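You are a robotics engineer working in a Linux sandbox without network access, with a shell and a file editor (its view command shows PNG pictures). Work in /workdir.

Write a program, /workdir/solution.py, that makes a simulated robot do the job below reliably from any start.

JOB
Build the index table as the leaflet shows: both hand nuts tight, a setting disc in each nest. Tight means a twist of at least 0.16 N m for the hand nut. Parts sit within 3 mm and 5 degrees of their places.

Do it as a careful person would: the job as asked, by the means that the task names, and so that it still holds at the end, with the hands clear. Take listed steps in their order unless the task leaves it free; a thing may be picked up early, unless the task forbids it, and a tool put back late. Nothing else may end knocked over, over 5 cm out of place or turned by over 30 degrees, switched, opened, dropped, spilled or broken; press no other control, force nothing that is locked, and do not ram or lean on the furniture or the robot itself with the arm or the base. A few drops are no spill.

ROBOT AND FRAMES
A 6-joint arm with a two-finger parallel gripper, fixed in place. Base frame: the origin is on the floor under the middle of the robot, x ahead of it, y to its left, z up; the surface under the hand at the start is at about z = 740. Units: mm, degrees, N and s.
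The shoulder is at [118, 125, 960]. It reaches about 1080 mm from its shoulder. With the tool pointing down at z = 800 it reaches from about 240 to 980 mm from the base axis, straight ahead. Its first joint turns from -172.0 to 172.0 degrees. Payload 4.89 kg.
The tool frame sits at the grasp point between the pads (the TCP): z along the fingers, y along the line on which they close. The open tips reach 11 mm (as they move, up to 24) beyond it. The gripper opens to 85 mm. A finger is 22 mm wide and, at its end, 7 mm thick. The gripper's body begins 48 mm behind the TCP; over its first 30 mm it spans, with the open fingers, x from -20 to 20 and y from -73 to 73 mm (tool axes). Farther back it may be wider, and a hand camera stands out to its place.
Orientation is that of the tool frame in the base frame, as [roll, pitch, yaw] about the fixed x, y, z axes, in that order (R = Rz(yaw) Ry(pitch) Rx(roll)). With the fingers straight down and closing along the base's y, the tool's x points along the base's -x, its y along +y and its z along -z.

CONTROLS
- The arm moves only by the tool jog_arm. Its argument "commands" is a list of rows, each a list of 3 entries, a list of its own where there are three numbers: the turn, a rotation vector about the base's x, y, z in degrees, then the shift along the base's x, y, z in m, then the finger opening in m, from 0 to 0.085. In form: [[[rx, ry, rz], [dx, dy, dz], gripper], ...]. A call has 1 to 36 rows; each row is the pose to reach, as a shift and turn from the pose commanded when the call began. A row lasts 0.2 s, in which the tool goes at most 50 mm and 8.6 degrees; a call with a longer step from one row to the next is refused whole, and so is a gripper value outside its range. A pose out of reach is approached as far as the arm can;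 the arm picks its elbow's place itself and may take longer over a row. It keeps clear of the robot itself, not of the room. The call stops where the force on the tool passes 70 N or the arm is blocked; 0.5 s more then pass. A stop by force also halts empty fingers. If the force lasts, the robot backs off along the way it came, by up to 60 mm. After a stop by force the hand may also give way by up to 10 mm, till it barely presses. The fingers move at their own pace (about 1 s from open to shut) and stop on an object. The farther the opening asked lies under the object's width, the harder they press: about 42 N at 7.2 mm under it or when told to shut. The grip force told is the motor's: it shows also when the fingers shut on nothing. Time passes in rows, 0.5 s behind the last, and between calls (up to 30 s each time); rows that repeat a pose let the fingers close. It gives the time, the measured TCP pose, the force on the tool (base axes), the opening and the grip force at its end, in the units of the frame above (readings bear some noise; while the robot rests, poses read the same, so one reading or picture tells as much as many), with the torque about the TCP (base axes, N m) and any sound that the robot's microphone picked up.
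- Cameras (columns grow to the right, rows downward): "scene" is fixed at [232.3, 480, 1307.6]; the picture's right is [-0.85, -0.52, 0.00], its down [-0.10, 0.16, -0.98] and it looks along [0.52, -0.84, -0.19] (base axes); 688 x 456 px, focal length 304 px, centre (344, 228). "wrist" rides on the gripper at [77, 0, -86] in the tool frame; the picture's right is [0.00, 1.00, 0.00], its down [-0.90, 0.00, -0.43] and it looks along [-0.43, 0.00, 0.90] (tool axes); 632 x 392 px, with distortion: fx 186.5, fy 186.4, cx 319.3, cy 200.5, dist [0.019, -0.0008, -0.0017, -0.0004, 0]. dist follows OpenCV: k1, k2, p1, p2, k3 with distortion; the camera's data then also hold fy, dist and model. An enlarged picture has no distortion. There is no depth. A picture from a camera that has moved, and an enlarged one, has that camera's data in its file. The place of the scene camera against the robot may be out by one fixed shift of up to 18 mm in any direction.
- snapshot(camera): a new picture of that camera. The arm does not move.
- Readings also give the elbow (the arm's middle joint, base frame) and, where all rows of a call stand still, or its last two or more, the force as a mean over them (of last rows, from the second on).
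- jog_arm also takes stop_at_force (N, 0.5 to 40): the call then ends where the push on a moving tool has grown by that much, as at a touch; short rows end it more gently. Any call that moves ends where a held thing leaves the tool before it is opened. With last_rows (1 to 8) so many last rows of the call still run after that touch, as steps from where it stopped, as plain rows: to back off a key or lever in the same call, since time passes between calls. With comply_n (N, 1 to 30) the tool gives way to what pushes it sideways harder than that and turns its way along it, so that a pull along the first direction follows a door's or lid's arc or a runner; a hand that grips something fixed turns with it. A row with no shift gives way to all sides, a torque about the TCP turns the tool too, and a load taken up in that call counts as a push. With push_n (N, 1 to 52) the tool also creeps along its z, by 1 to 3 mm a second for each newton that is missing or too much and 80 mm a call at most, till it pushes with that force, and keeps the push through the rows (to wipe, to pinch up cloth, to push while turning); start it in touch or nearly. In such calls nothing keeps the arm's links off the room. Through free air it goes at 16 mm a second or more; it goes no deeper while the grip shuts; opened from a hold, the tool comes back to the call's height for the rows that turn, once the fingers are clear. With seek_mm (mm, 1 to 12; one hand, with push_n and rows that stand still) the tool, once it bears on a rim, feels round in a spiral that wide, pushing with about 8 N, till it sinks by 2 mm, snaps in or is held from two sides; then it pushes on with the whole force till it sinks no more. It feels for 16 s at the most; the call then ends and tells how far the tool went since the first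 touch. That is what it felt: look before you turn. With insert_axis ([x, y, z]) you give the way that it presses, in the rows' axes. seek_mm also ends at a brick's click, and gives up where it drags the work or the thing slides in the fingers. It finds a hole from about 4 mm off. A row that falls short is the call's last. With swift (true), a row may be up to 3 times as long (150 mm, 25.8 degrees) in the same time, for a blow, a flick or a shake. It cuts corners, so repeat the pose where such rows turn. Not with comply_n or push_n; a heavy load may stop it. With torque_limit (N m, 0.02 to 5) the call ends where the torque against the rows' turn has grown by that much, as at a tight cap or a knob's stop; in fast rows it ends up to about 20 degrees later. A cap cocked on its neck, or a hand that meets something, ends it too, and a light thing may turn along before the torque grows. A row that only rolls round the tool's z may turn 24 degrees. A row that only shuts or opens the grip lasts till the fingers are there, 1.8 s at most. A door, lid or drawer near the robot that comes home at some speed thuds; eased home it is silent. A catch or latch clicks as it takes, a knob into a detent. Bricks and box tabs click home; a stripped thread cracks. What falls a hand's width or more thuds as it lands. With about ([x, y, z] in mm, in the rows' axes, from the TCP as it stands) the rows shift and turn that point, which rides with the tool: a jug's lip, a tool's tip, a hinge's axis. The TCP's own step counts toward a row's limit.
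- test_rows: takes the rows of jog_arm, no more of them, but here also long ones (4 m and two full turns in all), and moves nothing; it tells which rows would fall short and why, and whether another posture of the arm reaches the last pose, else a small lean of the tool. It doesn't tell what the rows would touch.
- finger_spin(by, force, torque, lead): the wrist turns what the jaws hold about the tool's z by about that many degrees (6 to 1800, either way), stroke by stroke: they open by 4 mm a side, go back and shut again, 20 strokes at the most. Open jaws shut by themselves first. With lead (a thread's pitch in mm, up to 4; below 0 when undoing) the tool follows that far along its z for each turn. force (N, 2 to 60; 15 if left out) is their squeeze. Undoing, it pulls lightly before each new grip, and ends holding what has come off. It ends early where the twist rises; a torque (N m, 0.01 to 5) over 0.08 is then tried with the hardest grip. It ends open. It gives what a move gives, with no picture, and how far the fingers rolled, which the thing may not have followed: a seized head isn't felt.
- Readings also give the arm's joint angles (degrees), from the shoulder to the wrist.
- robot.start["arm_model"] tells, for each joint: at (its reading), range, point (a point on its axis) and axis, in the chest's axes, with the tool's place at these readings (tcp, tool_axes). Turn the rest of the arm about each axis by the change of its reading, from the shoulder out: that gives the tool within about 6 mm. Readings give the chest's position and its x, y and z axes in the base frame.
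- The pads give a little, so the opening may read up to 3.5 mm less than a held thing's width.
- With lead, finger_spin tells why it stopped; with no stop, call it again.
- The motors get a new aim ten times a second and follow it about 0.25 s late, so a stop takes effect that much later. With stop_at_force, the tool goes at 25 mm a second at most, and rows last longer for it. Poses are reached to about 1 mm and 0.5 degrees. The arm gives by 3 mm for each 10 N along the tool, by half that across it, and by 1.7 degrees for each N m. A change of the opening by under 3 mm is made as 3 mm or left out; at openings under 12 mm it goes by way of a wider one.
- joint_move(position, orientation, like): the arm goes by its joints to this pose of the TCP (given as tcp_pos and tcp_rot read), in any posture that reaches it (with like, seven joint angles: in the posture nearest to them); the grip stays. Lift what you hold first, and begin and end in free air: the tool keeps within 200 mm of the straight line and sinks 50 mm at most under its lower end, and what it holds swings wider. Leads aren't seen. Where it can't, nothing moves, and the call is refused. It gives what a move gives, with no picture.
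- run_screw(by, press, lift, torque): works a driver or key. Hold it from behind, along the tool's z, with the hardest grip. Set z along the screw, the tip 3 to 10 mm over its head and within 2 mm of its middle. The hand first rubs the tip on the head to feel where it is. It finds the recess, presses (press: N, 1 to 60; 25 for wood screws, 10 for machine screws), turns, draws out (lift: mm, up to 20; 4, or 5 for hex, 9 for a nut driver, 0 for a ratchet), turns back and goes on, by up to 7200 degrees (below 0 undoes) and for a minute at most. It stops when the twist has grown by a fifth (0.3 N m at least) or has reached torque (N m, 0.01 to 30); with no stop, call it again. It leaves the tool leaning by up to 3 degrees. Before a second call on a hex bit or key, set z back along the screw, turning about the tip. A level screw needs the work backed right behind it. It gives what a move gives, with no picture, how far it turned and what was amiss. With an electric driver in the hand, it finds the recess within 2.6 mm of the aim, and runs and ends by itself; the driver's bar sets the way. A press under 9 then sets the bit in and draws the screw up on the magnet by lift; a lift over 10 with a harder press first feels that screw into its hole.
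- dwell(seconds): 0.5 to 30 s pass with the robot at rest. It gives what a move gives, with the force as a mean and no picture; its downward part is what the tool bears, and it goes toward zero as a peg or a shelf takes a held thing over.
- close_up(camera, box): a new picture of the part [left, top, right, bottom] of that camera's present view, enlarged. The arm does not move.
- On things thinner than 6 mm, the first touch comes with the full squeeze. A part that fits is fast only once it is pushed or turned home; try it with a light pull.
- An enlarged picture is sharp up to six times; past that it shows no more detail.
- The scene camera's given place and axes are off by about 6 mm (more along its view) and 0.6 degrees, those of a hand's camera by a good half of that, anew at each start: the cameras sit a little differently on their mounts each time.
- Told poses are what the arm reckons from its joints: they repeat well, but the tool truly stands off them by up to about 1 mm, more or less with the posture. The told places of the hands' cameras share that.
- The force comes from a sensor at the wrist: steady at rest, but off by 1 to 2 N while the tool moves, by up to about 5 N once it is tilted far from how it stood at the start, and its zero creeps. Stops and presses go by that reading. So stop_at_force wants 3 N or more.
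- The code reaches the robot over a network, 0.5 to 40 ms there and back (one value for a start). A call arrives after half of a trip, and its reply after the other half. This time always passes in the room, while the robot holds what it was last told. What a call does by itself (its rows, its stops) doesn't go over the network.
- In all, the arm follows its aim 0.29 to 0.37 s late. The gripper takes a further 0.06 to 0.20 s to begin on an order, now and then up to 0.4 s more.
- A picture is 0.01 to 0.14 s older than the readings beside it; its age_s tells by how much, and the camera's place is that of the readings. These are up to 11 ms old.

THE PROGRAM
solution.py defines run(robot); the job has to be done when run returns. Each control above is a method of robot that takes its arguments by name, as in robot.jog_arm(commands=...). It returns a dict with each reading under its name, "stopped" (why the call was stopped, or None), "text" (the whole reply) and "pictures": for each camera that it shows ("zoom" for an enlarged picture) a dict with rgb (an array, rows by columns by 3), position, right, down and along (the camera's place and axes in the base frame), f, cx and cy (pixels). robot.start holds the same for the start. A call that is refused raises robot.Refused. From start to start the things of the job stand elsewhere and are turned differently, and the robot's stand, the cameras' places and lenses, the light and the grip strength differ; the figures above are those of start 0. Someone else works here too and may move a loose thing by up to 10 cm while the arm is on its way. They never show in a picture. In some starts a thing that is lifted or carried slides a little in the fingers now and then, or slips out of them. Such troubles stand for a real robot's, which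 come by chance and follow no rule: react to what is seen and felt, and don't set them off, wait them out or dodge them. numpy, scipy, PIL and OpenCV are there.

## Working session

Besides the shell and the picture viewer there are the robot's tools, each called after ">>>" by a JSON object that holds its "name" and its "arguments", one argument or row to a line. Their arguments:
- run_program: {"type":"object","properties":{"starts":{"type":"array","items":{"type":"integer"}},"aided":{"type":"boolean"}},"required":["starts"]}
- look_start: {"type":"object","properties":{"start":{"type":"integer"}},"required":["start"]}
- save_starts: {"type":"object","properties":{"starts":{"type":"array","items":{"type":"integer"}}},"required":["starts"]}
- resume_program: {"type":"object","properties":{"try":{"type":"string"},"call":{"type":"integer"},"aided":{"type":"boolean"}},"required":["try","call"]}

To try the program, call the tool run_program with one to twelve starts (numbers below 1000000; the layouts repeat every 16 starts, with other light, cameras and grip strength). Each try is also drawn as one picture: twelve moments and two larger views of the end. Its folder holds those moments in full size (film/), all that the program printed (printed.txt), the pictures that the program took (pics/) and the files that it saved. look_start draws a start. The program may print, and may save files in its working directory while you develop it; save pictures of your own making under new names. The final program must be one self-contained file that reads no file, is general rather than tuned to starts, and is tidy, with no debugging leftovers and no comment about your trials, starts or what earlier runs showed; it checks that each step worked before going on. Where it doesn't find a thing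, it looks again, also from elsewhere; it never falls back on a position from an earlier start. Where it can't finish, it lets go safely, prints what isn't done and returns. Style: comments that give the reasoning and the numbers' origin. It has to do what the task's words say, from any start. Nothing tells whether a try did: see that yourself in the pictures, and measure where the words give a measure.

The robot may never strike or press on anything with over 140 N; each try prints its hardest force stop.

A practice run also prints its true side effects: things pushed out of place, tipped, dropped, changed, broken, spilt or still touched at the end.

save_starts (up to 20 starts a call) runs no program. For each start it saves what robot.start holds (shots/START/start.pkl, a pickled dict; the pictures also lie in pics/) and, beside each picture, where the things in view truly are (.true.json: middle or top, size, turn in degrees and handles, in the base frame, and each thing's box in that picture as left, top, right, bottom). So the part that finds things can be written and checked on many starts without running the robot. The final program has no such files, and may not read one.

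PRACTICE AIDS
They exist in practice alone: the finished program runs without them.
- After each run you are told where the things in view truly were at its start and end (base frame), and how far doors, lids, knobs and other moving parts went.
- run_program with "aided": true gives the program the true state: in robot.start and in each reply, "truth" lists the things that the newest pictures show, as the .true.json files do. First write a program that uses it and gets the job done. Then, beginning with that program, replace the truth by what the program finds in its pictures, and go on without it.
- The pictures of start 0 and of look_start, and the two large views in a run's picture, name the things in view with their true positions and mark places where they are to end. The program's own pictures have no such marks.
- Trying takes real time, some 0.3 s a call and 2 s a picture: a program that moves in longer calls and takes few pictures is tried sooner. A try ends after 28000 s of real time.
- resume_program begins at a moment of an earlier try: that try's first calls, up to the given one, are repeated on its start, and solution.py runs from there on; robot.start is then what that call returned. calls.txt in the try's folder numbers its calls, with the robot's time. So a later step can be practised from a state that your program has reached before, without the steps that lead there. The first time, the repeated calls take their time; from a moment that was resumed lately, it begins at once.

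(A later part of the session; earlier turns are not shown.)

```bash
cd /workdir && ls && wc -l src/*.py && cat src/a_shapes.py
```

```text
dev
mk.sh
pics
runs
shots
solution.py
src
start0
  228 src/a_shapes.py
  271 src/b_vision.py
  169 src/c_arm.py
  331 src/d_bench.py
  551 src/e_job.py
   66 src/z_dev.py
 1616 total
"""Builds the index table as its leaflet shows.

The wrist camera does all the looking.  Each part is a set of 3-D edges that is fitted to enlarged
pictures; the bed plate, seen from several sides, also calibrates the camera's mount.  Parts are
lowered under a force stop, and each step is checked by depth and by a picture.

Units are mm, degrees, N and N m, in the base frame.  A thing's pose is the vector
[x, y, z of the middle of its foot, yaw, tilt about x, tilt about y].
"""
from collections import namedtuple
from dataclasses import dataclass, replace

import cv2
import numpy as np
from scipy.spatial.transform import Rotation

UP = np.array([0.0, 0.0, 1.0])
ROUGH_TABLE_Z = 740.0      # from the task; the calibration measures it


class Setback(Exception):
    """A step went wrong in a way that looking again and repeating it may put right."""


class GiveUp(Exception):
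    """A step can't be done."""


# ---------------------------------------------------------------------------- geometry

def wrap(angle, period=360.0):
    return (angle + period / 2) % period - period / 2


def heading(angle):
    a = np.radians(angle)
    return np.stack([np.cos(a), np.sin(a), 0 * a], -1)


def bearing(p):
    return np.degrees(np.arctan2(p[..., 1], p[..., 0]))


def turn(vector):
    return Rotation.from_rotvec(vector, degrees=True).as_matrix()


def turn_of(matrix):
    return Rotation.from_matrix(matrix).as_rotvec(degrees=True)


def attitude(pose):
    return turn([pose[4], pose[5], 0]) @ turn(pose[3] * UP)


def level(position, yaw=0.0):
    return np.r_[position, yaw, 0.0, 0.0]


def tilt(pose):
    return np.hypot(pose[4], pose[5])


def apart(a, b):
    """Horizontal distance."""
    return np.linalg.norm(a[..., :2] - b[..., :2], axis=-1)


def grid(reach, step):
    g = np.arange(-round(reach / step), round(reach / step) + 1) * step
    return np.stack(np.meshgrid(g, g, [0.0]), -1).reshape(-1, 3)


def fingertip(opening):
    """How far the tips lie beyond the TCP: they swing on 57 mm links, from 11 mm (open) to 24 (shut)."""
    return 11 + (np.sqrt(57.15 ** 2 - (opening / 2 - 5.3) ** 2) - 43.3) * 13 / 13.6


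# ---------------------------------------------------------------------------- the parts
# Sizes were measured in enlarged pictures.  An edge is a table of rows [point, tangent].  A chamfer
# is listed with both its edges, as the light decides which of the two shows.

def chain(points):
    step = np.diff(points, axis=0)
    return np.c_[points[:-1] + step / 2, step / np.linalg.norm(step, axis=1, keepdims=True)]


def line(a, b, z, n):
    return chain(np.c_[np.linspace(a, b, n + 1), np.full(n + 1, z)])


def arc(radius, z, n, at=(0, 0), span=(0, 360)):
    a = span[0] + (np.arange(n) + 0.5) * (span[1] - span[0]) / n
    return np.c_[radius * heading(a) + [*at, z], heading(a + 90)]


def rings(n, *radius_z, at=(0, 0)):
    return np.vstack([arc(radius, z, n, at) for radius, z in radius_z])


def copies(edge, *angles):
    return np.vstack([(edge.reshape(-1, 3) @ turn(a * UP).T).reshape(-1, 6) for a in angles])


def mirrored(edge):
    return np.vstack([edge, edge * [1, -1, 1, 1, -1, 1]])


def knob_outline(z):
    a = np.linspace(0, 360, 97)
    return chain(heading(a) * (15.67 + 1.45 * np.cos(np.radians(8 * a)))[:, None] + z * UP)


@dataclass(eq=False)
class Kind:
    name: str
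    centred: list           # edges that look the same at any yaw
    solids: list            # upright cylinders (x, y, radius, bottom, top) that hide or obstruct
    turning: list = ()      # edges that tell the yaw
    period: float = 0       # the turn after which it looks the same; 0 for a round part
    count: int = 1
    width: float = 0        # what the gripper reads on it
    tips: float = 0         # height of the fingertips over its foot in the grip
    blob: tuple = (0, 0)    # range of the largest circle within its outline
    face: tuple = (0, 0)    # radius and height of a ring on which its colour is read
    colour: tuple = ()      # ranges of blueness, greenness and brightness against the table's
    on_side: "Kind" = None  # how it looks after a fall, if it can come to rest like that
    flipped: "Kind" = None
    turned: "Kind" = None   # for these two: what a quarter turn in the hand makes of them

    def __post_init__(self):
        self.edges = np.vstack([*self.centred, *self.turning])
        self.n_centred = sum(len(e) for e in self.centred)
        self.radius = np.linalg.norm(self.edges[:, :2], axis=1).max()
        self.height = self.edges[:, 2].max()
        self.cloud = np.vstack([arc(r, top, int(r) + 4, (x, y))[:, :3] for x, y, radius, _, top in self.solids
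                                for r in np.arange(radius, 0, -8)])


def bush(name, height, tips, width, colour):
    return Kind(name, [rings(40, (12.5, height), (13, height - 0.5)), rings(30, (7.15, height), (6.3, height - 0.85))],
                [(0, 0, 13, 0, height - 0.5)], width=width, tips=tips, blob=(9, 19), face=(10, height), colour=colour)


PALE = ((-0.17, -0.04), (-0.04, 0.03), (0.8, 9))
CORNERS = (45, 135, 225, 315)
PEG_CIRCLE = 52.0
STAR_POST = np.array([-55.0, 0.0, 97.0])      # the tips of the posts; the bed's x points to its stripe
DRIVER_POST = np.array([50.0, 0.0, 92.0])
STRIPE_X = 115.5
BED_TOP = 16.0

TALL_BUSH = bush("tall bush", 16, 7, 25.7, ((-0.24, -0.07), (0.01, 0.09), (1.0, 9)))
SHORT_BUSH = bush("short bush", 10, 3, 24.7, ((-0.7, -0.17), (-0.12, 0.005), (0.3, 9)))
DRIVER = Kind("driver wheel", [arc(6.1, 39, 30)],
              [(0, 0, 17, 0, 32), (0, 0, 14, 32, 39), (0, 0, 61, 0, 15), (55, 0, 27, 0, 5), (74, 0, 3, 5, 15)],
              [arc(61.05, 15, 70, span=(48, 312)), mirrored(line((48, 39.3), (77, 10.3), 5, 14)),
               arc(3.45, 15, 16, (74.25, 0))],
              period=360, width=33.6, tips=18, blob=(54, 72), face=(24, 15), colour=((-1, -0.15), (-1, -0.09), (0.3, 9)))
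STAR = Kind("star wheel", [arc(6.1, 31, 30)], [(0, 0, 17, 0, 24), (0, 0, 14, 24, 31), (0, 0, 74, 0, 8)],
            [copies(arc(61.8, 8, 20, (105, 0), (143, 217)), 0, 90, 180, 270),
             copies(mirrored(line((32, 4.3), (72, 4.3), 8, 10)), *CORNERS)],
            period=90, width=33.1, tips=11, blob=(22, 52), face=(22, 8), colour=((-0.15, 0.15), (0.09, 2), (0.2, 9)))
PULLEY = Kind("toothed pulley", [arc(20.05, 20, 50), arc(6.3, 20, 30)], [(0, 0, 20, 0, 20)],
              width=40.1, tips=6, blob=(16, 25), face=(13, 20), colour=PALE)
NUT = Kind("hand nut", [arc(4.25, 21, 30)], [(0, 0, 17, 0, 21)], [knob_outline(21)], period=45, count=2,
           width=31.9, tips=9, blob=(9, 21), face=(9, 21), colour=((-0.15, 0.02), (-0.06, 0.03), (0, 1.3)))
DIAL = Kind("dial plate", [arc(82.1, 8, 70), rings(20, (17.3, 26), (18, 25.3), (6.4, 25.3), (7.1, 26))],
            [(0, 0, 18, 8, 25.5), (0, 0, 82, 0, 8), *[(*PEG_CIRCLE * heading(a)[:2], 7, 8, 15) for a in CORNERS]],
            [copies(rings(16, (6.8, 16), (8, 14.8), at=(PEG_CIRCLE, 0)), *CORNERS)],
            period=90, width=35.3, tips=11, blob=(70, 92), face=(70, 8), colour=PALE)
NEST = Kind("disc nest", [arc(28.6, 16, 80), rings(30, (25.4, 15.2), (26.2, 16), (8.3, 11.4), (9, 12))],
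            [(0, 0, 28.5, 0, 11.5)], count=4, width=56.4, tips=3.5, blob=(24, 35), face=(16, 12), colour=PALE)
DISC = Kind("setting disc", [rings(60, (24.05, 12), (25, 11)), rings(20, *[(r, 12) for r in (21.05, 20.45, 18.05, 17.45)])],
            [(0, 0, 25, 0, 11.5)], count=4, width=49.7, tips=5.5, blob=(21, 32), face=(12, 12),
            colour=((-0.7, -0.135), (-0.03, 0.25), (0.6, 9)))
PARTS = (TALL_BUSH, SHORT_BUSH, DRIVER, STAR, PULLEY, NUT, DIAL, NEST, DISC)


def add_falls(kind, rims, **underside):
    """On its side a part has its top towards +x and shows the upper halves of its rims.  One with an
    underside of its own can also lie upside down."""
    r = max(kind.width / 2, np.abs(rims[:, 0]).max())
    edges = (rims.reshape(-1, 3) @ turn([0, 90, 0]).T).reshape(-1, 6) + [-kind.height / 2, 0, r, 0, 0, 0]
    kind.on_side = replace(kind, centred=[], turning=[edges[edges[:, 2] > r]], solids=[(0, 0, r, 0, r)],
                           period=360 if underside else 180, face=(2, 2 * r), turned=kind)
    if underside:
        kind.flipped = replace(kind, **underside, on_side=None, turned=kind.on_side)


add_falls(TALL_BUSH, rings(60, (12.9, 0.3), (12.9, 15.7)))
add_falls(SHORT_BUSH, rings(60, (12.9, 0.3), (12.9, 9.7)))
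add_falls(DISC, rings(60, (24.8, 0.5), (24.8, 11.5)))
add_falls(NEST, rings(60, (28.2, 0.4), (28.5, 16)), centred=[arc(28.2, 16, 40), arc(8.3, 16, 60)], face=(16, 16),
          solids=[(0, 0, 28.2, 0, 15.5)])
add_falls(PULLEY, np.vstack([rings(60, (20, 0), (20, 20)), arc(6.3, 20, 24)]),
          centred=[arc(20.05, 20, 40), arc(6.3, 12, 40)], face=(18, 20), solids=[(0, 0, 20, 0, 12)])
add_falls(NUT, np.vstack([copies(np.vstack([knob_outline(9), knob_outline(21)]), 22.5), arc(9.3, 0, 50)]),
          centred=[rings(30, (4.2, 21), (9.3, 21))], turning=[knob_outline(12)], face=(12, 12),
          solids=[(0, 0, 17, 0, 12), (0, 0, 9, 12, 21)])

BED = Kind("bed plate", [],
           [(post[0], 0, radius, BED_TOP, post[2] - drop) for post in (STAR_POST, DRIVER_POST)
            for radius, drop in ((6, 14), (2.4, 0))],
           [line((105, -70), (105, 70), 16.3, 30), line((126, -70), (126, 70), 16.3, 30),
            mirrored(line((-140, 75), (140, 75), 14.5, 40)), copies(line((150, -68), (150, 68), 14.5, 20), 0, 180),
            arc(3.1, STAR_POST[2], 24, STAR_POST[:2]), arc(3.1, DRIVER_POST[2], 24, DRIVER_POST[:2])], period=360)
BED.cloud = np.vstack([BED.cloud, [p + BED_TOP * UP for p in grid(150, 7.5) if abs(p[1]) <= 75]])


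@dataclass(eq=False)
class Thing:
    kind: Kind
    pose: np.ndarray

    def at(self, points):
        """Points of the thing's own frame in the base frame."""
        return points @ attitude(self.pose).T + self.pose[:3]

    def edges(self, rows=slice(None)):
        edges = self.kind.edges[rows]
        return self.at(edges[:, :3]), edges[:, 3:] @ attitude(self.pose).T

    def solids(self):
        return [(*self.at(np.array([x, y, top]))[:2], radius, bottom + self.pose[2], top + self.pose[2])
                for x, y, radius, bottom, top in self.kind.solids]
```

```bash
cd /workdir && cat src/b_vision.py
```

```text
# ---------------------------------------------------------------------------- pictures

def sample(image, uv):
    """The image's values at any array of pixel positions (cv2.remap wants them in short rows)."""
    flat = uv.reshape(-1, 2).astype(np.float32)
    rows = np.pad(flat, ((0, 1024 - len(flat) % 1024), (0, 0))).reshape(-1, 1024, 2)
    values = cv2.remap(image, rows, None, cv2.INTER_LINEAR).reshape(-1, *image.shape[2:])
    return values[:len(flat)].reshape(uv.shape[:-1] + image.shape[2:])


def tint(rgb):
    """Blueness, greenness and brightness; the first two hardly depend on the exposure."""
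    r, g, b = np.moveaxis(np.float32(rgb), -1, 0)
    total = r + g + b + 20
    return np.stack([(b - r) / total, (2 * g - r - b) / total, total], -1)


class View:
    """A wrist picture with the place of the camera and of the fingers."""

    def __init__(self, picture, tcp, tool, opening, mount):
        self.rgb = picture["rgb"]
        self.tcp, self.tool, self.opening = tcp, tool, opening
        self.told_eye = np.array(picture["position"], float)
        self.told_axes = Rotation.from_matrix([picture[k] for k in ("right", "down", "along")]).as_matrix()
        self.focal = np.array([picture["f"], picture.get("fy", picture["f"])])
        self.centre = np.array([picture["cx"], picture["cy"]])
        self.distortion = picture.get("dist")
        # The root lifts the contrast of dark parts against their shadows.
        self.image = cv2.GaussianBlur(np.sqrt(np.float32(self.rgb) * 255), (0, 0), 1.0)
        self.fields = {}
        self.remount(mount)

    def remount(self, mount):
        """Corrects the told place of the camera: a shift and a turn in its own axes, and a tilt of the
        whole hand about the base's x and y, which the joints' readings miss by up to half a degree."""
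        droop = turn([*mount[6:], 0])
        self.eye = self.tcp + droop @ (self.told_eye + mount[:3] @ self.told_axes - self.tcp)
        self.axes = turn(mount[3:6]) @ self.told_axes @ droop.T

    def project(self, points):
        c = (points - self.eye) @ self.axes.T
        xy = c[..., :2] / np.maximum(c[..., 2:], 1e-3)
        if self.distortion is not None:
            k1, k2, p1, p2, _ = self.distortion
            r2 = np.minimum((xy ** 2).sum(-1, keepdims=True), 9)
            xy = xy * (1 + k1 * r2 + k2 * r2 ** 2 + 2 * (xy @ [p2, p1])[..., None]) + r2 * [p2, p1]
        return xy * self.focal + self.centre

    def scale(self, points):
        """Pixels per mm."""
        return self.focal[0] / np.maximum((points - self.eye) @ self.axes[2], 10)

    def normals(self, points, tangents):
        t = self.project(points + 0.1 * tangents) - self.project(points)
        return t[:, ::-1] * [1, -1] / (np.linalg.norm(t, axis=1, keepdims=True) + 1e-9)

    def sees(self, points, solids=()):
        """Which points lie in the picture, hidden neither by one of the solids nor by the gripper."""
        uv = self.project(points)
        seen = ((uv > 3) & (uv < np.array(self.rgb.shape[1::-1]) - 4)).all(-1)
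        ray = self.eye - points
        for x, y, radius, bottom, top in solids:
            enter, leave = (np.clip((z - points[..., 2]) / ray[..., 2], 0, 1) for z in (bottom, top - 0.5))
            off, flat = points[..., :2] - [x, y], ray[..., :2]
            nearest = np.clip(-(off * flat).sum(-1) / ((flat ** 2).sum(-1) + 1e-9), enter, leave)
            seen &= (leave <= enter) | (np.linalg.norm(off + nearest[..., None] * flat, axis=-1) > radius + 0.5)
        # The fingers fill the slab |x| < 11 of the tool frame and thicken towards the palm.
        eye, ray = (self.eye - self.tcp) @ self.tool, -ray @ self.tool
        for x in (13, 6, 0, -6, -13):
            t = (x - eye[0]) / np.minimum(ray[..., 0], -1e-6)
            outside = np.abs(eye[1] + t * ray[..., 1]) - self.opening / 2
            behind = fingertip(self.opening) + 2 - eye[2] - t * ray[..., 2]
            seen &= ~((t < 1) & (behind > 0) & ((behind > 55) | ((outside > -1.5) & (outside < 12 + behind))))
        return seen

    def field(self, blur):
        """Edge directions as doubled angles, so that dark-on-light and light-on-dark count alike.
        Their length levels off at 1, so that a faint edge counts nearly as much as a strong one."""
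        blur = round(max(blur, 1.0), 1)
        if blur not in self.fields:
            image = cv2.GaussianBlur(self.image, (0, 0), blur / 2)
            gx, gy = cv2.Sobel(image, -1, 1, 0) / 8, cv2.Sobel(image, -1, 0, 1) / 8
            xx, yy, xy = (gx * gx).sum(2), (gy * gy).sum(2), (gx * gy).sum(2)
            faint = 25 / (3 + blur)      # the slope of a step of some 30 grey levels
            field = np.dstack([xx - yy, 2 * xy]) / (xx + yy + faint ** 2)[..., None]
            self.fields[blur] = cv2.GaussianBlur(field, (0, 0), blur / 2)
        return self.fields[blur]

    def match(self, points, tangents, shifts, step, solids):
        """How well the edges lie on those of the picture, for each of the shifts."""
        seen = self.sees(points, solids)
        nx, ny = self.normals(points, tangents)[seen].T
        field = self.field(step * self.scale(points.mean(0)))
        scores = [(sample(field, self.project(points[seen] + some[:, None])) * np.c_[nx * nx - ny * ny, 2 * nx * ny])
                  .sum((1, 2)) for some in np.array_split(shifts, len(shifts) // 4000 + 1)]
        return np.concatenate(scores) / max(seen.sum(), len(points) / 3)

    def edges_near(self, points, tangents, window):
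        """For each point the picture's edge within about `window` mm: its place, normal and weight (0 to 1)."""
        uv, normal = self.project(points), self.normals(points, tangents)
        width = max(window * self.scale(points.mean(0)), 1.5)
        along = np.arange(-np.ceil(2 * width) - 2, np.ceil(2 * width) + 3) / 2
        profile = sample(self.image, uv[:, None] + along[:, None] * normal[:, None])
        slope = np.linalg.norm(profile[:, 2:] - profile[:, :-2], axis=2)
        before, middle, after, along = slope[:, :-2], slope[:, 1:-1], slope[:, 2:], along[2:-2]
        peak = (middle >= before) & (middle > after)
        best = np.arange(len(uv)), (peak * middle * np.exp(-(along / width) ** 2)).argmax(1)
        a, b, c = before[best], middle[best], after[best]
        offset = along[best[1]] + np.clip((a - c) / np.minimum(a - 2 * b + c, -1e-6) / 4, -0.5, 0.5)
        return uv + offset[:, None] * normal, normal, peak[best] * b ** 2 / (b ** 2 + 25)

    def table_tint(self, blueness=None):
        """The table's tint, which tells the camera's colour cast and exposure, or None if it isn't in view.
        Unless its blueness is known, it is taken to be the bluest large area."""
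        t = tint(cv2.blur(self.rgb, (5, 5))).reshape(-1, 3)
        t = t[(t[:, 2] > np.percentile(t[:, 2], 10)) & (np.abs(t[:, 1]) < 0.08)]
        if blueness is None:
            blueness = np.percentile(t[:, 0], 93)
        t = t[np.abs(t[:, 0] - blueness) < 0.03]       # the floor is at least 0.05 less blue, even in shadow
        return np.median(t, 0) if len(t) > 4000 else None


def search(view, kind, pose, reach, step, yaws=None, solids=()):
    """The best pose on a grid of shifts and turns around the given one."""
    spots = [np.zeros(3)]
    if kind.n_centred and reach > 3 * step:
        shifts = grid(reach, step)
        scores = view.match(*Thing(kind, pose).edges(slice(kind.n_centred)), shifts, step, solids)
        spots, reach = [], 2 * step
        for _ in range(3):
            spots.append(shifts[scores.argmax()])
            scores[apart(shifts, spots[-1]) < 5] = -1
    loyalty = 0.004 * (yaws is not None)      # where the edges that tell the yaw are hidden, the given one stays
    if not kind.period:
        yaws = [0]
    elif yaws is None:
        yaws = np.arange(0, kind.period, np.degrees(2 * step / kind.radius))
    shifts, found = grid(reach, step), []
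    for spot in spots:
        for yaw in yaws:
            thing = Thing(kind, pose + level(spot, yaw))
            scores = view.match(*thing.edges(), shifts, step, [*solids, *thing.solids()])
            found.append((scores.max() - loyalty * abs(yaw), thing.pose + level(shifts[scores.argmax()])))
    return max(found, key=lambda f: f[0])[1]


def fit(views, kind, pose, spread, windows, solids=()):
    """Draws the edges onto the pictures' by robust least squares, in shrinking windows (mm).

    `spread` tells how far each entry of the pose may plausibly move (0 holds it).  Entries past the
    sixth are the camera's mount.  Returns them and the share of the edges that was found."""
    spread = np.array(spread, float)
    free, x = np.flatnonzero(spread), np.array(pose, float)

    def misses(x):
        if len(x) > 6:
            for view in views:
                view.remount(x[6:])
        points = Thing(kind, x).edges()[0]
        return np.concatenate([((view.project(points[seen]) - uv) * normal).sum(1) / view.scale(points[seen])
                               for view, seen, uv, normal, _ in found])

    for window in windows:
        thing = Thing(kind, x)
        points, tangents = thing.edges()
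        visible = [(view, view.sees(points, [*solids, *thing.solids()])) for view in views]
        found = [(view, seen, *view.edges_near(points[seen], tangents[seen], window))
                 for view, seen in visible if seen.sum() >= 10]
        if not found:
            return x, 0.0
        strength, miss = np.concatenate([f[4] for f in found]), misses(x)
        slope = np.stack([(misses(x + 0.01 * np.eye(len(x))[k]) - miss) / 0.01 for k in free], 1)
        change = np.zeros(len(free))
        for _ in range(6):
            weight = strength / (1 + ((miss + slope @ change) * 3 / window) ** 2) ** 2 / 0.5 ** 2
            change = np.linalg.solve(slope.T @ (slope * weight[:, None]) + np.diag(spread[free] ** -2),
                                     -slope.T @ (weight * miss) - (x - pose)[free] / spread[free] ** 2)
        x[free] += change
        miss = misses(x)
    close = np.abs(miss) < max(0.3, 0.8 / views[0].scale(x[:3]))
    return x, (strength * close).sum() / max(len(miss), len(points) / 3)


def locate(view, kind, pose, reach, yaws=None, solids=()):
    """Finds a thing near a pose, keeping its height and tilt.  Returns its pose and the share of edges found."""
    pixel = 1 / view.scale(pose[:3])
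    spread = [5, 5, 0, 5 * bool(kind.period), 0, 0]
    pose = search(view, kind, pose, reach, max(1.2, pixel), yaws, solids)
    if kind.period:
        pose, _ = fit([view], kind, pose, spread, (2, 1.2), solids)
    # A second, fine search keeps the fit from settling on the wrong edge of a chamfer.
    pose = search(view, kind, pose, 1.5, max(0.25, pixel / 2), [0], solids)
    return fit([view], kind, pose, spread, (0.5, 0.35, 0.35), solids)


def refine(views, kind, pose, solids=()):
    """Fits a thing's height and tilt as well."""
    return fit(views, kind, pose, [5, 5, 5, 5 * bool(kind.period), 5, 5], (0.8, 0.5, 0.35, 0.35), solids)


def colour_miss(view, thing, table_tint):
    """How far the thing's colour lies outside that of its kind; 0 within."""
    ring = thing.at(arc(*thing.kind.face, 40)[:, :3])
    seen = view.sees(ring, thing.solids())
    if not seen.any():
        return 1.0
    colour = against(tint(np.median(sample(view.rgb, view.project(ring[seen])), 0)), table_tint)
    low, high = np.transpose(thing.kind.colour)
    return np.abs(colour - np.clip(colour, low, high)) @ [1, 1, 0.1]


def against(tints, table_tint):
    return (tints - table_tint * [1, 1, 0]) / [1, 1, table_tint[2]]


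# The table is mapped on square cells that cover the arm's whole reach.
CELL = 2.5
_AXIS = np.arange(-1200, 1200, CELL, dtype=np.float32)
CELLS = np.stack(np.meshgrid(_AXIS, _AXIS, [np.float32(0)], indexing="ij"), -1)[:, :, 0]


def cell_of(points):
    index = np.clip(np.rint((points[..., :2] - _AXIS[0]) / CELL).astype(int), 0, len(_AXIS) - 1)
    return index[..., 0], index[..., 1]


def depth_within(mask):
    return np.minimum(cv2.distanceTransform(np.uint8(mask), cv2.DIST_L2, 5), 400) * CELL


class Plan:
    """A picture redrawn as seen from straight above, true for things at height z."""

    def __init__(self, view, z, blueness):
        points = CELLS + np.float32([0, 0, z])
        self.seen = cv2.dilate(np.uint8(view.sees(points[::8, ::8])), np.ones((3, 3))).repeat(8, 0).repeat(8, 1) > 0
        self.seen[self.seen] = view.sees(points[self.seen])
        self.table_tint = view.table_tint(blueness)
        self.tints = np.zeros(points.shape, np.float32)
        if self.table_tint is not None:
            rgb = sample(cv2.GaussianBlur(view.rgb, (0, 0), 0.7), view.project(points[self.seen]))
            self.tints[self.seen] = against(tint(rgb), self.table_tint)
        # Grey things are about 0.11 less blue than the table.  Small blue patches are bores or highlights.
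        blue, green, bright = np.moveaxis(self.tints, -1, 0)
        bare = (blue > -0.06) & (np.abs(green) < 0.07) & (bright > 0.5)
        _, labels, stats, _ = cv2.connectedComponentsWithStats(np.uint8(bare), connectivity=4)
        self.bare = bare & (stats[:, 4] * CELL ** 2 > 3000)[labels]

    def blobs(self):
        """Middle and radius of the largest circles that fit into whatever covers the table."""
        depth = depth_within(~self.bare)
        smooth = cv2.GaussianBlur(depth, (0, 0), 0.7)
        peaks = (smooth == cv2.dilate(smooth, np.ones((9, 9)))) & (depth > 8) & (depth < 100) & self.seen
        blobs = []
        for radius, middle in sorted(zip(depth[peaks], CELLS[peaks].astype(float)), key=lambda b: -b[0]):
            if all(apart(middle, other) > size for other, size in blobs):
                blobs.append((middle, radius))
        return blobs

    def stripes(self):
        """Middle and direction across of orange bars of about 21 x 150 mm.  Glare pales the orange."""
        for blueness in (-0.14, -0.18, -0.26):
            _, labels, stats, _ = cv2.connectedComponentsWithStats(
                np.uint8((self.tints[..., 0] < blueness) & (self.tints[..., 2] > 0.7)))
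            for k in np.flatnonzero(np.abs(stats[:, 4] * CELL ** 2 - 3500) < 1500):
                middle, size, angle = cv2.minAreaRect(CELLS[labels == k][:, :2].copy())
                if min(size) < 32 and 130 < max(size) < 170:
                    yield np.r_[middle, 0], angle + 90 * (size[0] > size[1])
```

```bash
cd /workdir && cat src/c_arm.py
```

```text
# ---------------------------------------------------------------------------- the arm

SHOULDER = np.array([60.0, 0.0, 960.0])      # where the first two joints' axes meet


class Hand(namedtuple("Hand", "tcp yaw lean")):
    """A pose of the tool with its closing line level.  `yaw` points from the TCP to the camera's side;
    at `lean` 0 the fingers point down, and a positive lean swings them towards that side."""

    @property
    def axes(self):
        x = heading(self.yaw)
        return np.c_[x, np.cross(x, UP), -UP] @ turn([0, self.lean, 0])

    def moved(self, shift=0.0, yaw=0.0):
        return Hand(self.tcp + shift, self.yaw + yaw, self.lean)

    def wrist(self):
        """The first joint's angle, the forearm's end and the way from there to the tool's axis.
        The lengths are the arm model's."""
        axes = self.axes
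        point = self.tcp - 242 * axes[:, 2]
        swing = bearing(point - SHOULDER) - np.degrees(np.arcsin(134 / max(134, apart(point, SHOULDER))))
        outward = np.cross(axes[:, 2], heading(swing + 90))
        return swing, point - 100 * outward / np.linalg.norm(outward), outward

    def posture(self):
        """First joint, distance from shoulder to wrist, and last joint."""
        swing, wrist, outward = self.wrist()
        arm = wrist - SHOULDER
        return swing, np.hypot(arm @ heading(swing), arm[2]), bearing(outward @ self.axes * [-1, 1, 1])

    def reachable(self):
        """Upper arm and forearm make 817 mm, the last joint ends at 175 degrees, and with the first one
        past -115 the arm meets the robot's body."""
        swing, stretch, twist = self.posture()
        return 300 < stretch < 806 and abs(twist) < 168 and swing > -114

    def within_reach(self):
        swing, stretch, _ = self.posture()
        return self.moved(-heading(swing) * max(0, stretch - 810))

    def turn_to(self, goal):
        """The turn in yaw to the goal that doesn't take the last joint past its ends."""
        (swing0, _, twist0), (swing1, _, twist1) = self.posture(), goal.posture()
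        rough = wrap(swing1 - swing0) - (twist1 - twist0)
        return rough + wrap(goal.yaw - self.yaw - rough)

    def balls(self, opening):
        """Balls (middles, radii) that cover fingers, links, body, camera and wrist."""
        side, end = opening / 2, fingertip(opening)
        half = [(x, side + 4, end - back, 5) for x in (-6, 6) for back in (5, 14)]
        half += [(0, side + 8, end - 30, 12), (0, side + 10, end - 48, 16), (0, side / 2 + 30, -55, 22)]
        balls = np.array([*half, *np.multiply(half, [1, -1, 1, 1]), (75, 0, -100, 32), (-45, 0, -97, 25),
                          (0, 0, -90, 40), (0, 0, -150, 45), (0, 0, -230, 60)])
        return np.vstack([self.tcp + balls[:, :3] @ self.axes.T, self.wrist()[1]]), np.r_[balls[:, 3], 55]


def facing(position, twist, lean=0.0):
    """The hand at a position with its last joint at about `twist`; 0 has the camera towards the robot."""
    return Hand(position, Hand(position, 0.0, 0.0).posture()[0] + 180 - twist, lean)


class Arm:
    """Absolute poses on top of jog_arm, whose rows count from the pose last commanded."""

    def __init__(self, robot):
        self.robot, self.reading = robot, robot.start
        self.opening = 85.0          # as commanded
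        self.holding = None          # the width of what has to stay between the fingers
        self.aim, self.aim_axes = self.tcp, self.axes
        self.mount = np.zeros(8)
        self.wide = self.view(robot.start["pictures"]["wrist"])

    @property
    def tcp(self):
        return np.array(self.reading["tcp_pos"], float)

    @property
    def axes(self):
        return Rotation.from_euler("xyz", self.reading["tcp_rot"], degrees=True).as_matrix()

    @property
    def hand(self):
        axes = self.aim_axes
        return Hand(self.aim, bearing(axes[:, 1]) + 90, np.degrees(np.arcsin(axes[2, 0])))

    @property
    def width(self):
        return self.reading["gripper_width"]

    @property
    def force(self):
        return np.array(self.reading["contact_force"], float)

    def send(self, hands, **options):
        """One call.  Returns whether it ran to its end."""
        rows = [[turn_of(h.axes @ self.aim_axes.T).tolist(), ((h.tcp - self.aim) / 1000).tolist(), self.opening / 1000]
                for h in hands]
        try:
            self.reading = self.robot.jog_arm(commands=rows, **options)
        except self.robot.Refused as refusal:
            raise Setback(f"a move was refused: {refusal}") from refusal
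        last = hands[-1]
        off, turned = self.tcp - last.tcp, turn_of(self.axes @ last.axes.T)
        giving = "push_n" in options or "comply_n" in options
        stopped = bool(self.reading["stopped"]) or (np.linalg.norm(off) > 10 and not giving)       # or it fell short
        # The commanded pose isn't told.  Each landing scatters round it by about 0.4 mm, so the
        # readings only nudge its estimate, unless the call ended somewhere else.
        wandered = stopped or "comply_n" in options or "seek_mm" in options
        trust = 1.0 if wandered or np.linalg.norm(off) > 2.5 or np.linalg.norm(turned) > 2 else 0.35
        self.aim, self.aim_axes = last.tcp + trust * off, turn(trust * turned) @ last.axes
        if "push_n" in options and not stopped:       # the arm gives by 0.3 mm for each newton
            self.aim = np.r_[(self.aim if wandered else last.tcp)[:2], self.tcp[2] - 0.3 * self.force[2]]
        if self.holding and self.width < self.holding - 6:
            self.holding = None
            raise Setback("the part left the fingers")
        return not stopped

    def follow(self, hands, step=42.0, turn_step=7.8, rest=1, **options):
        """Passes through poses whose yaws count on from the present one.  Returns False at a stop."""
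        rows, last = [], self.hand
        for hand in hands:
            change = np.hypot(hand.yaw - last.yaw, hand.lean - last.lean)
            n = int(max(np.linalg.norm(hand.tcp - last.tcp) / step, change / turn_step)) + 1
            rows += [Hand(*(a + (b - a) * k / n for a, b in zip(last, hand))) for k in range(1, n + 1)]
            last = hand
        rows += rows[-1:] * rest
        while rows:
            # A call's turns are kept under half a turn, where a rotation vector flips.
            n = next((k for k, row in enumerate(rows[:36]) if abs(row.yaw - rows[0].yaw) > 150), 36)
            if not self.send(rows[:n], **options):
                return False
            rows = rows[n:]
        return True

    def move(self, goal, **options):
        """Goes straight to a pose."""
        return self.follow([goal._replace(yaw=self.hand.yaw + self.hand.turn_to(goal))], **options)

    def roll(self, angle, step, **options):
        """Turns on the spot, for which a row may be up to 24 degrees.  Returns False at a stop."""
        calls = int(abs(angle) // 140) + 1
        return all(self.follow([self.hand.moved(yaw=angle / calls)], turn_step=step, rest=0, **options) for _ in range(calls))

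    def feel(self, goal, force, **options):
        """Goes straight to a pose, slowly, until the push has grown by `force`.  Returns whether it got there."""
        return self.move(goal, step=4.5, rest=0, stop_at_force=force, **options)

    def set_opening(self, opening):
        self.opening, self.holding = min(opening, 85.0), None
        self.send([self.hand])

    def view(self, picture):
        return View(picture, self.tcp, self.axes, self.width, self.mount)

    def enlarge(self, box):
        return self.view(self.robot.close_up(camera="wrist", box=[float(b) for b in box])["pictures"]["zoom"])

    def look_at(self, middle, radius):
        """An enlarged picture of a ball.  The camera rides on the tool, so the first picture tells where it lies."""
        wide = self.wide
        point = wide.tcp + wide.tool @ self.axes.T @ (middle - self.tcp)
        size = np.array(wide.rgb.shape[1::-1])
        half = np.minimum(max(33, radius * wide.scale(point)) * size / size[1], size / 2)     # six times at most
        centre = np.clip(wide.project(point), half, size - half)
        return self.enlarge([*centre - half, *centre + half])
```

```bash
cd /workdir && cat src/d_bench.py
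```

```text
# ---------------------------------------------------------------------------- what lies where

FOUND = 0.4      # share of a thing's edges that a close picture shows at the least; a wrong place gives under 0.3
SURE = 0.6       # a share that clutter doesn't reach by chance


class Bench:
    """Finds the things on the table and moves the hand among them."""

    def __init__(self, arm):
        self.arm = arm
        self.table = ROUGH_TABLE_Z
        self.blueness = arm.wide.table_tint()[0]            # the hand starts over the table
        self.bed = None
        self.loose, self.built = [], []
        self.bare = self.plan(arm.wide, 0).bare             # where the table has been seen
        self.room = np.full(CELLS.shape[:2], 1000.0)        # distance to unknown things such as the leaflet
        self.refuted = []                                   # sightings that a close look didn't bear out
        self.strays = []                                    # where small things lie that fit no upright part

    def plan(self, view, height):
        return Plan(view, self.table + height, self.blueness)

    def things(self, but=None):
        return [t for t in (self.bed, *self.built, *self.loose) if t and t is not but]

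    def solids(self, but=None):
        return [s for t in self.things(but) for s in t.solids()]

    def cloud(self, but=None):
        return np.vstack([np.zeros((0, 3)), *[t.at(t.kind.cloud) for t in self.things(but)]])

    def missing(self, kind):
        return sum(t.kind.name == kind.name for t in self.things()) < kind.count

    def possible(self, thing):
        """Whether a sighting keeps out of the known things; their edges can mimic a part."""
        points = thing.edges()[0] - thing.kind.height / 2 * UP
        inside = [(apart(points, np.array([x, y])) < radius - 2) & (bottom + 1 < points[:, 2]) & (points[:, 2] < top - 1)
                  for x, y, radius, bottom, top in self.solids(but=thing)]
        return np.any(inside, 0).mean() < 0.25

    def doubted(self, thing):
        return any(t.kind is thing.kind and np.linalg.norm((t.pose - thing.pose)[:3]) < 10 for t in self.refuted)

    def assembly(self):
        """The bed with all that is built on it, as one thing."""
        bed, axes = self.bed.pose, attitude(self.bed.pose)
        parts = [Thing(t.kind, level((t.pose[:3] - bed[:3]) @ axes, t.pose[3] - bed[3])) for t in (self.bed, *self.built)]
        solids = [s for t in parts for s in t.solids()]
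        return Thing(Kind("assembly", [], solids, [np.hstack(t.edges()) for t in parts], period=360), bed)

    def move_bed(self, pose):
        old = Thing(BED, self.bed.pose.copy())
        self.bed.pose[[0, 1, 3]] = pose[[0, 1, 3]]
        for thing in self.built:
            place = self.bed.at((thing.pose[:3] - old.pose[:3]) @ attitude(old.pose))
            thing.pose = level(place, thing.pose[3] + pose[3] - old.pose[3])

    # ---- looking round

    def overview(self, attempt=0):
        """Pictures of the whole table from above.  Each attempt takes them from other places."""
        arm, views = self.arm, []
        height, radius = ((450, 720), (380, 620), (380, 790))[attempt % 3]
        arm.opening = 85.0
        self.rise()
        left = list(np.arange(-86, 155, 22) + 7 * (attempt % 3))      # bearings; further right is the robot's body
        while True:
            # Each picture shows where the table goes on.  The hand stays over it, as the room is unknown.
            spread = bearing(CELLS[self.bare & (np.linalg.norm(CELLS, axis=2) < 1100)])
            low, high = np.percentile(spread, [0.3, 99.7]) if len(spread) > 1000 else bearing(arm.tcp) + np.array([-12, 12])
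            wanted = [b for b in left if low < b < high]
            if not wanted:
                return views
            b = min(wanted, key=lambda b: abs(b - bearing(arm.tcp)))
            left.remove(b)
            # The picture's long side runs outward, across the table's whole depth.
            spot = radius * heading(b) + (self.table + height) * UP
            self.travel(Hand(spot + 50 * heading(b - 90), b - 90, 0.0).within_reach(), floor=330)
            views.append(arm.enlarge([130, 0, 510, 235]))       # the part of the view above the fingers
            self.bare |= self.plan(views[-1], 0).bare

    def find_bed(self, views):
        """The bed's pose, found by its orange stripe, or None."""
        kind, found = self.assembly().kind if self.bed else BED, []
        for view in views:
            for middle, across in self.plan(view, BED_TOP).stripes():
                for yaw in (across, across + 180):
                    pose = level(middle - STRIPE_X * heading(yaw) + self.table * UP, yaw)
                    pose = search(view, kind, pose, 6, 2, (-2, -1, 0, 1, 2))
                    found.append(fit([view], kind, pose, [10, 10, 10, 3, 0, 0], (5, 3, 2, 2)))
        pose, share = max(found, key=lambda f: f[1], default=(None, 0))
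        return np.r_[pose[:2], self.table, pose[3:]] if share > 0.6 else None

    def calibrate(self, overviews):
        """The camera sits up to 10 mm off its told place.  Views of the bed from all sides tell how; the
        leaning ones tell the camera's height on the tool from the table's."""
        arm, views = self.arm, []
        for twist, height, lean in ((-150, 170, 0), (-90, 200, 22), (-30, 220, 0), (30, 170, 0), (90, 200, 22), (150, 220, 0)):
            hand = facing(self.bed.pose[:3] + height * UP, twist, lean)
            self.travel(hand.moved(-(30 - lean) * heading(hand.yaw)).within_reach(), floor=140)
            views.append(arm.look_at(self.bed.at(BED_TOP * UP), 150))
        views += [view for view in overviews if view.sees(self.bed.edges()[0]).mean() > 0.7]
        x, share = fit(views, BED, np.r_[self.bed.pose, arm.mount], [20, 20, 10, 5, 0, 0, 6, 6, 8, 1, 1, 1, 0.5, 0.5],
                       (10, 8, 6, 4, 3, 2, 1.2, 0.8, 0.8))
        if share > 0.65:
            self.bed.pose, arm.mount, self.table = x[:6], x[6:], x[2]
        return share > 0.65

    def take_stock(self, views):
        """Lists the loose parts that the pictures show."""
        sightings, self.loose, self.bare = [], [], np.zeros_like(self.bare)
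        for view in views:
            view.remount(self.arm.mount)
            plan = self.plan(view, 8)
            self.bare |= plan.bare
            for middle, radius in plan.blobs():
                for kind in PARTS:
                    if kind.blob[0] < radius < kind.blob[1]:
                        pose, share = locate(view, kind, level(middle + self.table * UP), 8 + kind.radius / 6)
                        thing = Thing(kind, pose)
                        # Print on the leaflet or on a carton has no bare table round it.
                        around = plan.bare[cell_of(thing.at(arc(kind.radius + 20, 0, 36)[:, :3]))].mean()
                        sightings.append((share - 8 * colour_miss(view, thing, plan.table_tint) - max(0, 0.35 - around), thing))
        # What several pictures agree on comes first.
        sightings = [(score, thing) for score, thing in sightings if score > (SURE if self.doubted(thing) else 0.33)]
        votes = [sum(s for s, t in sightings if t.kind is thing.kind and apart(t.pose, thing.pose) < 8) + score
                 for score, thing in sightings]
        for k in np.argsort(votes)[::-1]:
            thing = sightings[k][1]
            if self.missing(thing.kind) and all(apart(t.pose, thing.pose) > 22 for t in self.loose + self.built):
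                self.loose.append(thing)
        self.map_table()

    def map_table(self):
        """Whatever covers the table and isn't a known thing is an obstacle if it is large, else a stray."""
        known, table = np.zeros((2, *self.bare.shape), np.uint8)
        known[cell_of(self.cloud())] = 1
        known = cv2.dilate(known, np.ones((11, 11))) > 0      # with their sides and shadows
        if self.bare.any():
            cv2.fillConvexPoly(table, cv2.convexHull(cv2.findNonZero(np.uint8(self.bare))), 1)
        self.bare = (self.bare | known) & (table > 0)
        covered = np.uint8(table & ~self.bare)
        unknown = covered & cv2.dilate(cv2.erode(covered, np.ones((21, 21))), np.ones((41, 41)))     # over 50 mm wide
        self.room = depth_within(unknown == 0) - depth_within(unknown)
        small = cv2.morphologyEx(covered - unknown, cv2.MORPH_OPEN, np.ones((3, 3)))
        _, labels, stats, _ = cv2.connectedComponentsWithStats(small)
        spots = [CELLS[labels == k].mean(0) for k in np.flatnonzero(np.abs(stats[:, 4] * CELL ** 2 - 2100) < 2000)]
        self.strays = [spot for spot in spots if self.bare[cell_of(spot + arc(45, 0, 36)[:, :3])].mean() > 0.6]

    def upright_guesses(self, views, kind, middle, seat):
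        """The places at any height, and one over the seat, where a part's round edges show in all views."""
        heights = np.arange(0, 100, 3)[:, None] * UP
        edges = Thing(kind, level(middle)).edges(slice(kind.n_centred))
        for shifts, n in (((grid(140, 2.5) + heights[:, None]).reshape(-1, 3), 10),
                          (heights + np.r_[seat[:2] - middle[:2], 0], 1)):
            scores = sum(view.match(*edges, shifts, 2.5, ()) for view in views)
            for thing in self.things():
                if thing.kind is kind:
                    scores[np.linalg.norm(middle + shifts - thing.pose[:3], axis=1) < 9] = -9
            for _ in range(n):
                spot = shifts[scores.argmax()]
                scores[np.linalg.norm(shifts - spot, axis=1) < 10] = -9
                for way_up in filter(None, (kind, kind.flipped)):
                    yield way_up, search(views[1], way_up, level(middle + spot), 2.4, 1.2)

    def fallen_guesses(self, views, kind, middle):
        """For each direction the best place of a part on its side, resting on whatever is under it."""
        relief, cloud = np.zeros(CELLS.shape[:2], np.float32), self.cloud()
        np.maximum.at(relief, cell_of(cloud), cloud[:, 2] - self.table)
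        shifts = grid(140, 2.5)
        shifts[:, 2] = cv2.dilate(relief, np.ones((3, 3)))[cell_of(middle + shifts)]
        for yaw in np.arange(0, kind.period, 12):
            scores = sum(view.match(*Thing(kind, level(middle, yaw)).edges(), shifts, 2.5, ()) for view in views)
            yield kind, level(middle + shifts[scores.argmax()], yaw)

    def identify(self, views, kind, middle, seat, table_tint):
        """The best score and sighting of a part in pictures from several sides."""
        guesses = list(self.upright_guesses(views, kind, middle, seat))
        if kind.on_side:
            guesses += self.fallen_guesses(views, kind.on_side, middle)
        found, solids = [(0, None)], self.solids()
        for way_up, guess in guesses:
            for slant in (0, 15):
                spread = [5, 5, 5, 5 * bool(way_up.period), slant, slant]
                pose, share = fit(views, way_up, guess, spread, (3, 3, 2, 2, 1.2, 0.8, 0.5, 0.35, 0.35), solids)
                thing = Thing(way_up, pose)
                # A slant lets the edges settle on the wrong chamfers, so it has to fit clearly better.
                score = share - 0.12 * bool(slant) - 8 * min(colour_miss(view, thing, table_tint) for view in views)
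                if self.possible(thing):
                    found.append((score - 0.2 * self.doubted(thing), thing))
        return max(found, key=lambda f: f[0])

    def hunt(self, kind, places, seat):
        """Looks from three sides for a part that has fallen: it may lie any way up and on other things."""
        arm, best = self.arm, (FOUND, None)
        for k, place in enumerate(places):
            if best[0] > SURE or any(apart(place, other) < 40 for other in places[:k]):
                continue
            middle, views = np.r_[place[:2], self.table], []
            for twist in (-100, 0, 100):
                hand = facing(middle + 190 * UP, twist)
                self.travel(self.vantage(hand.moved(-15 * heading(hand.yaw))), floor=140)
                views.append(arm.look_at(middle + 40 * UP, 140))
            table_tint = arm.enlarge([130, 0, 510, 235]).table_tint(self.blueness)
            best = max(best, self.identify(views, kind, middle, seat, table_tint), key=lambda f: f[0])
        if best[1]:
            self.loose.append(best[1])
            self.map_table()

    def begin(self):
        """Finds the bed and all parts; one that isn't found would be an unknown obstacle, too."""
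        views, calibrated = [], False
        for attempt in range(3):
            try:
                views += self.overview(attempt)
                if not calibrated:
                    pose = self.find_bed(views)
                    self.bed = None if pose is None else Thing(BED, pose)
                    calibrated = self.bed and self.calibrate(views)
            except Setback as setback:
                print(f"looking round: {setback}")
            if calibrated:
                self.take_stock(views)
                if not any(map(self.missing, PARTS)):
                    break
        if not calibrated:
            raise GiveUp("the bed plate wasn't found")

    def look_again(self, kind, last_seen, seat):
        """Looks round afresh, until all parts of a kind are accounted for."""
        for attempt in range(3):
            views = self.overview(attempt)
            pose = self.find_bed(views)
            if pose is not None and (apart(pose, self.bed.pose) > 3 or abs(wrap(pose[3] - self.bed.pose[3])) > 2):
                self.move_bed(pose)
            self.take_stock(views)
            if self.missing(kind):
                # A part close against the bed doesn't show as a stray, so later rounds take in its ends and sides.
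                near = [[last_seen, seat], *([self.bed.at(way * side) for way in (1, -1)]
                                             for side in np.array([[150, 0, 0], [0, 90, 0]]))][attempt]
                self.hunt(kind, sorted([*near, *self.strays], key=lambda p: apart(p, last_seen))[:5], seat)
            if not self.missing(kind):
                return

    def free_spot(self, thing, space):
        """The nearest bare spot where a part can be gripped from straight above, with `space` round it if it can be."""
        taken = ~cv2.morphologyEx(np.uint8(self.bare), cv2.MORPH_CLOSE, np.ones((5, 5))).astype(bool)
        taken[cell_of(self.cloud(but=thing))] = True
        margin = np.minimum(depth_within(~taken), self.room - 30) - thing.kind.radius
        # Upright, the hand reaches 900 mm from the first joint with room to hover.
        usable = (margin > 10) & (np.abs(apart(CELLS, SHOULDER) - 665) < 215)
        if not usable.any():
            raise GiveUp(f"no free spot for the {thing.kind.name}")
        cost = apart(CELLS, thing.pose) + 10 * np.maximum(0, space - margin)
        return CELLS[usable][cost[usable].argmin()] + self.table * UP

    # ---- moving about

    def leeway(self, middles, radii):
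        """How far some balls keep from the unknown things, whose height isn't known either."""
        return (self.room[cell_of(middles)] - radii).min()

    def clearances(self, hand, opening, cloud):
        """How far the hand keeps from the unknown things and from the known ones."""
        middles, radii = hand.balls(opening)
        cloud = cloud[apart(cloud, hand.tcp) < 320]
        above = np.maximum(0, middles[:, None, 2] - cloud[:, 2])
        gaps = np.hypot(apart(middles[:, None], cloud), above).min(1, initial=1000) - radii
        return self.leeway(middles, radii), gaps.min()

    def vantage(self, hand):
        """A pose to look from, drawn towards the robot as far as its reach and the unknown things demand."""
        for _ in range(12):
            if hand.reachable() and self.leeway(*hand.balls(85)) > 10:
                break
            hand = hand.moved(-15 * heading(bearing(hand.tcp)))
        return hand.within_reach()

    def rise(self):
        """Straight up till the fingers are above all parts."""
        hand = self.arm.hand
        if hand.tcp[2] < self.table + 170:
            self.arm.move(hand.moved((self.table + 170 - hand.tcp[2]) * UP).within_reach(), rest=0)

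    def travel(self, goal, grip=None, floor=55.0):
        """Goes to a pose round the unknown things and just over the known ones, at least `floor` over the table."""
        start, opening = self.arm.hand, self.arm.width if grip else max(self.arm.width, self.arm.opening)
        total = start.turn_to(goal)
        inward = -heading(bearing(start.tcp + goal.tcp))

        def route(detour):
            n = int(max((apart(start.tcp, goal.tcp) + 2 * detour) / 20, np.hypot(total, goal.lean - start.lean) / 7.6)) + 1
            return [Hand(start.tcp + t * (goal.tcp - start.tcp) + 4 * t * (1 - t) * detour * inward,
                         start.yaw + t * total, start.lean + t * (goal.lean - start.lean)) for t in np.linspace(0, 1, n + 1)]

        def outline(hand):
            """Middles, radii and lowest heights of all that moves."""
            middles, radii = hand.balls(opening)
            lows = middles[:, 2] - radii
            if not grip:
                return middles, radii, lows
            foot = grip.foot(hand)
            return np.vstack([middles, foot]), np.r_[radii, grip.thing.kind.radius], np.r_[lows, foot[2]]

        def cost(detour):
            gaps = [self.leeway(*outline(hand)[:2]) for hand in route(detour)]
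            return detour + 30 * max(0, min(20, gaps[0], gaps[-1]) - min(gaps))

        hands = route(min((0, 40, 80, 130, 200), key=cost))
        cloud, heights = self.cloud(but=grip and grip.thing), []
        for hand in hands:
            middles, radii, lows = outline(hand)
            near = cloud[apart(cloud, hand.tcp) < 320]
            under = np.where(apart(middles[:, None], near) < radii[:, None] + 25, near[:, 2] + 12, 0)
            heights.append(hand.tcp[2] + (under.max(1, initial=self.table + floor) - lows).max())
        heights[0], heights[-1] = max(heights[0], start.tcp[2]), max(heights[-1], goal.tcp[2])
        # Ramps of 30 mm a stage, since the arm cuts corners.  It doesn't dip between two high stretches.
        stage = np.arange(len(hands))
        heights = (np.array(heights) - 30 * np.abs(stage[:, None] - stage)).max(1)
        heights = np.minimum(np.maximum.accumulate(heights), np.maximum.accumulate(heights[::-1])[::-1])
        hands = [h.moved((z - h.tcp[2]) * UP).within_reach() for h, z in zip(hands, heights)]
        if abs(total) < 3.8 * len(hands) and not grip:
            hands = hands[:-1:2] + hands[-1:]
        if not self.arm.follow([*hands, goal._replace(yaw=start.yaw + total)], rest=2):
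            raise Setback("the arm was stopped on its way")
        if np.linalg.norm(self.arm.force) > 12:
            raise Setback("the hand met something on its way")
```

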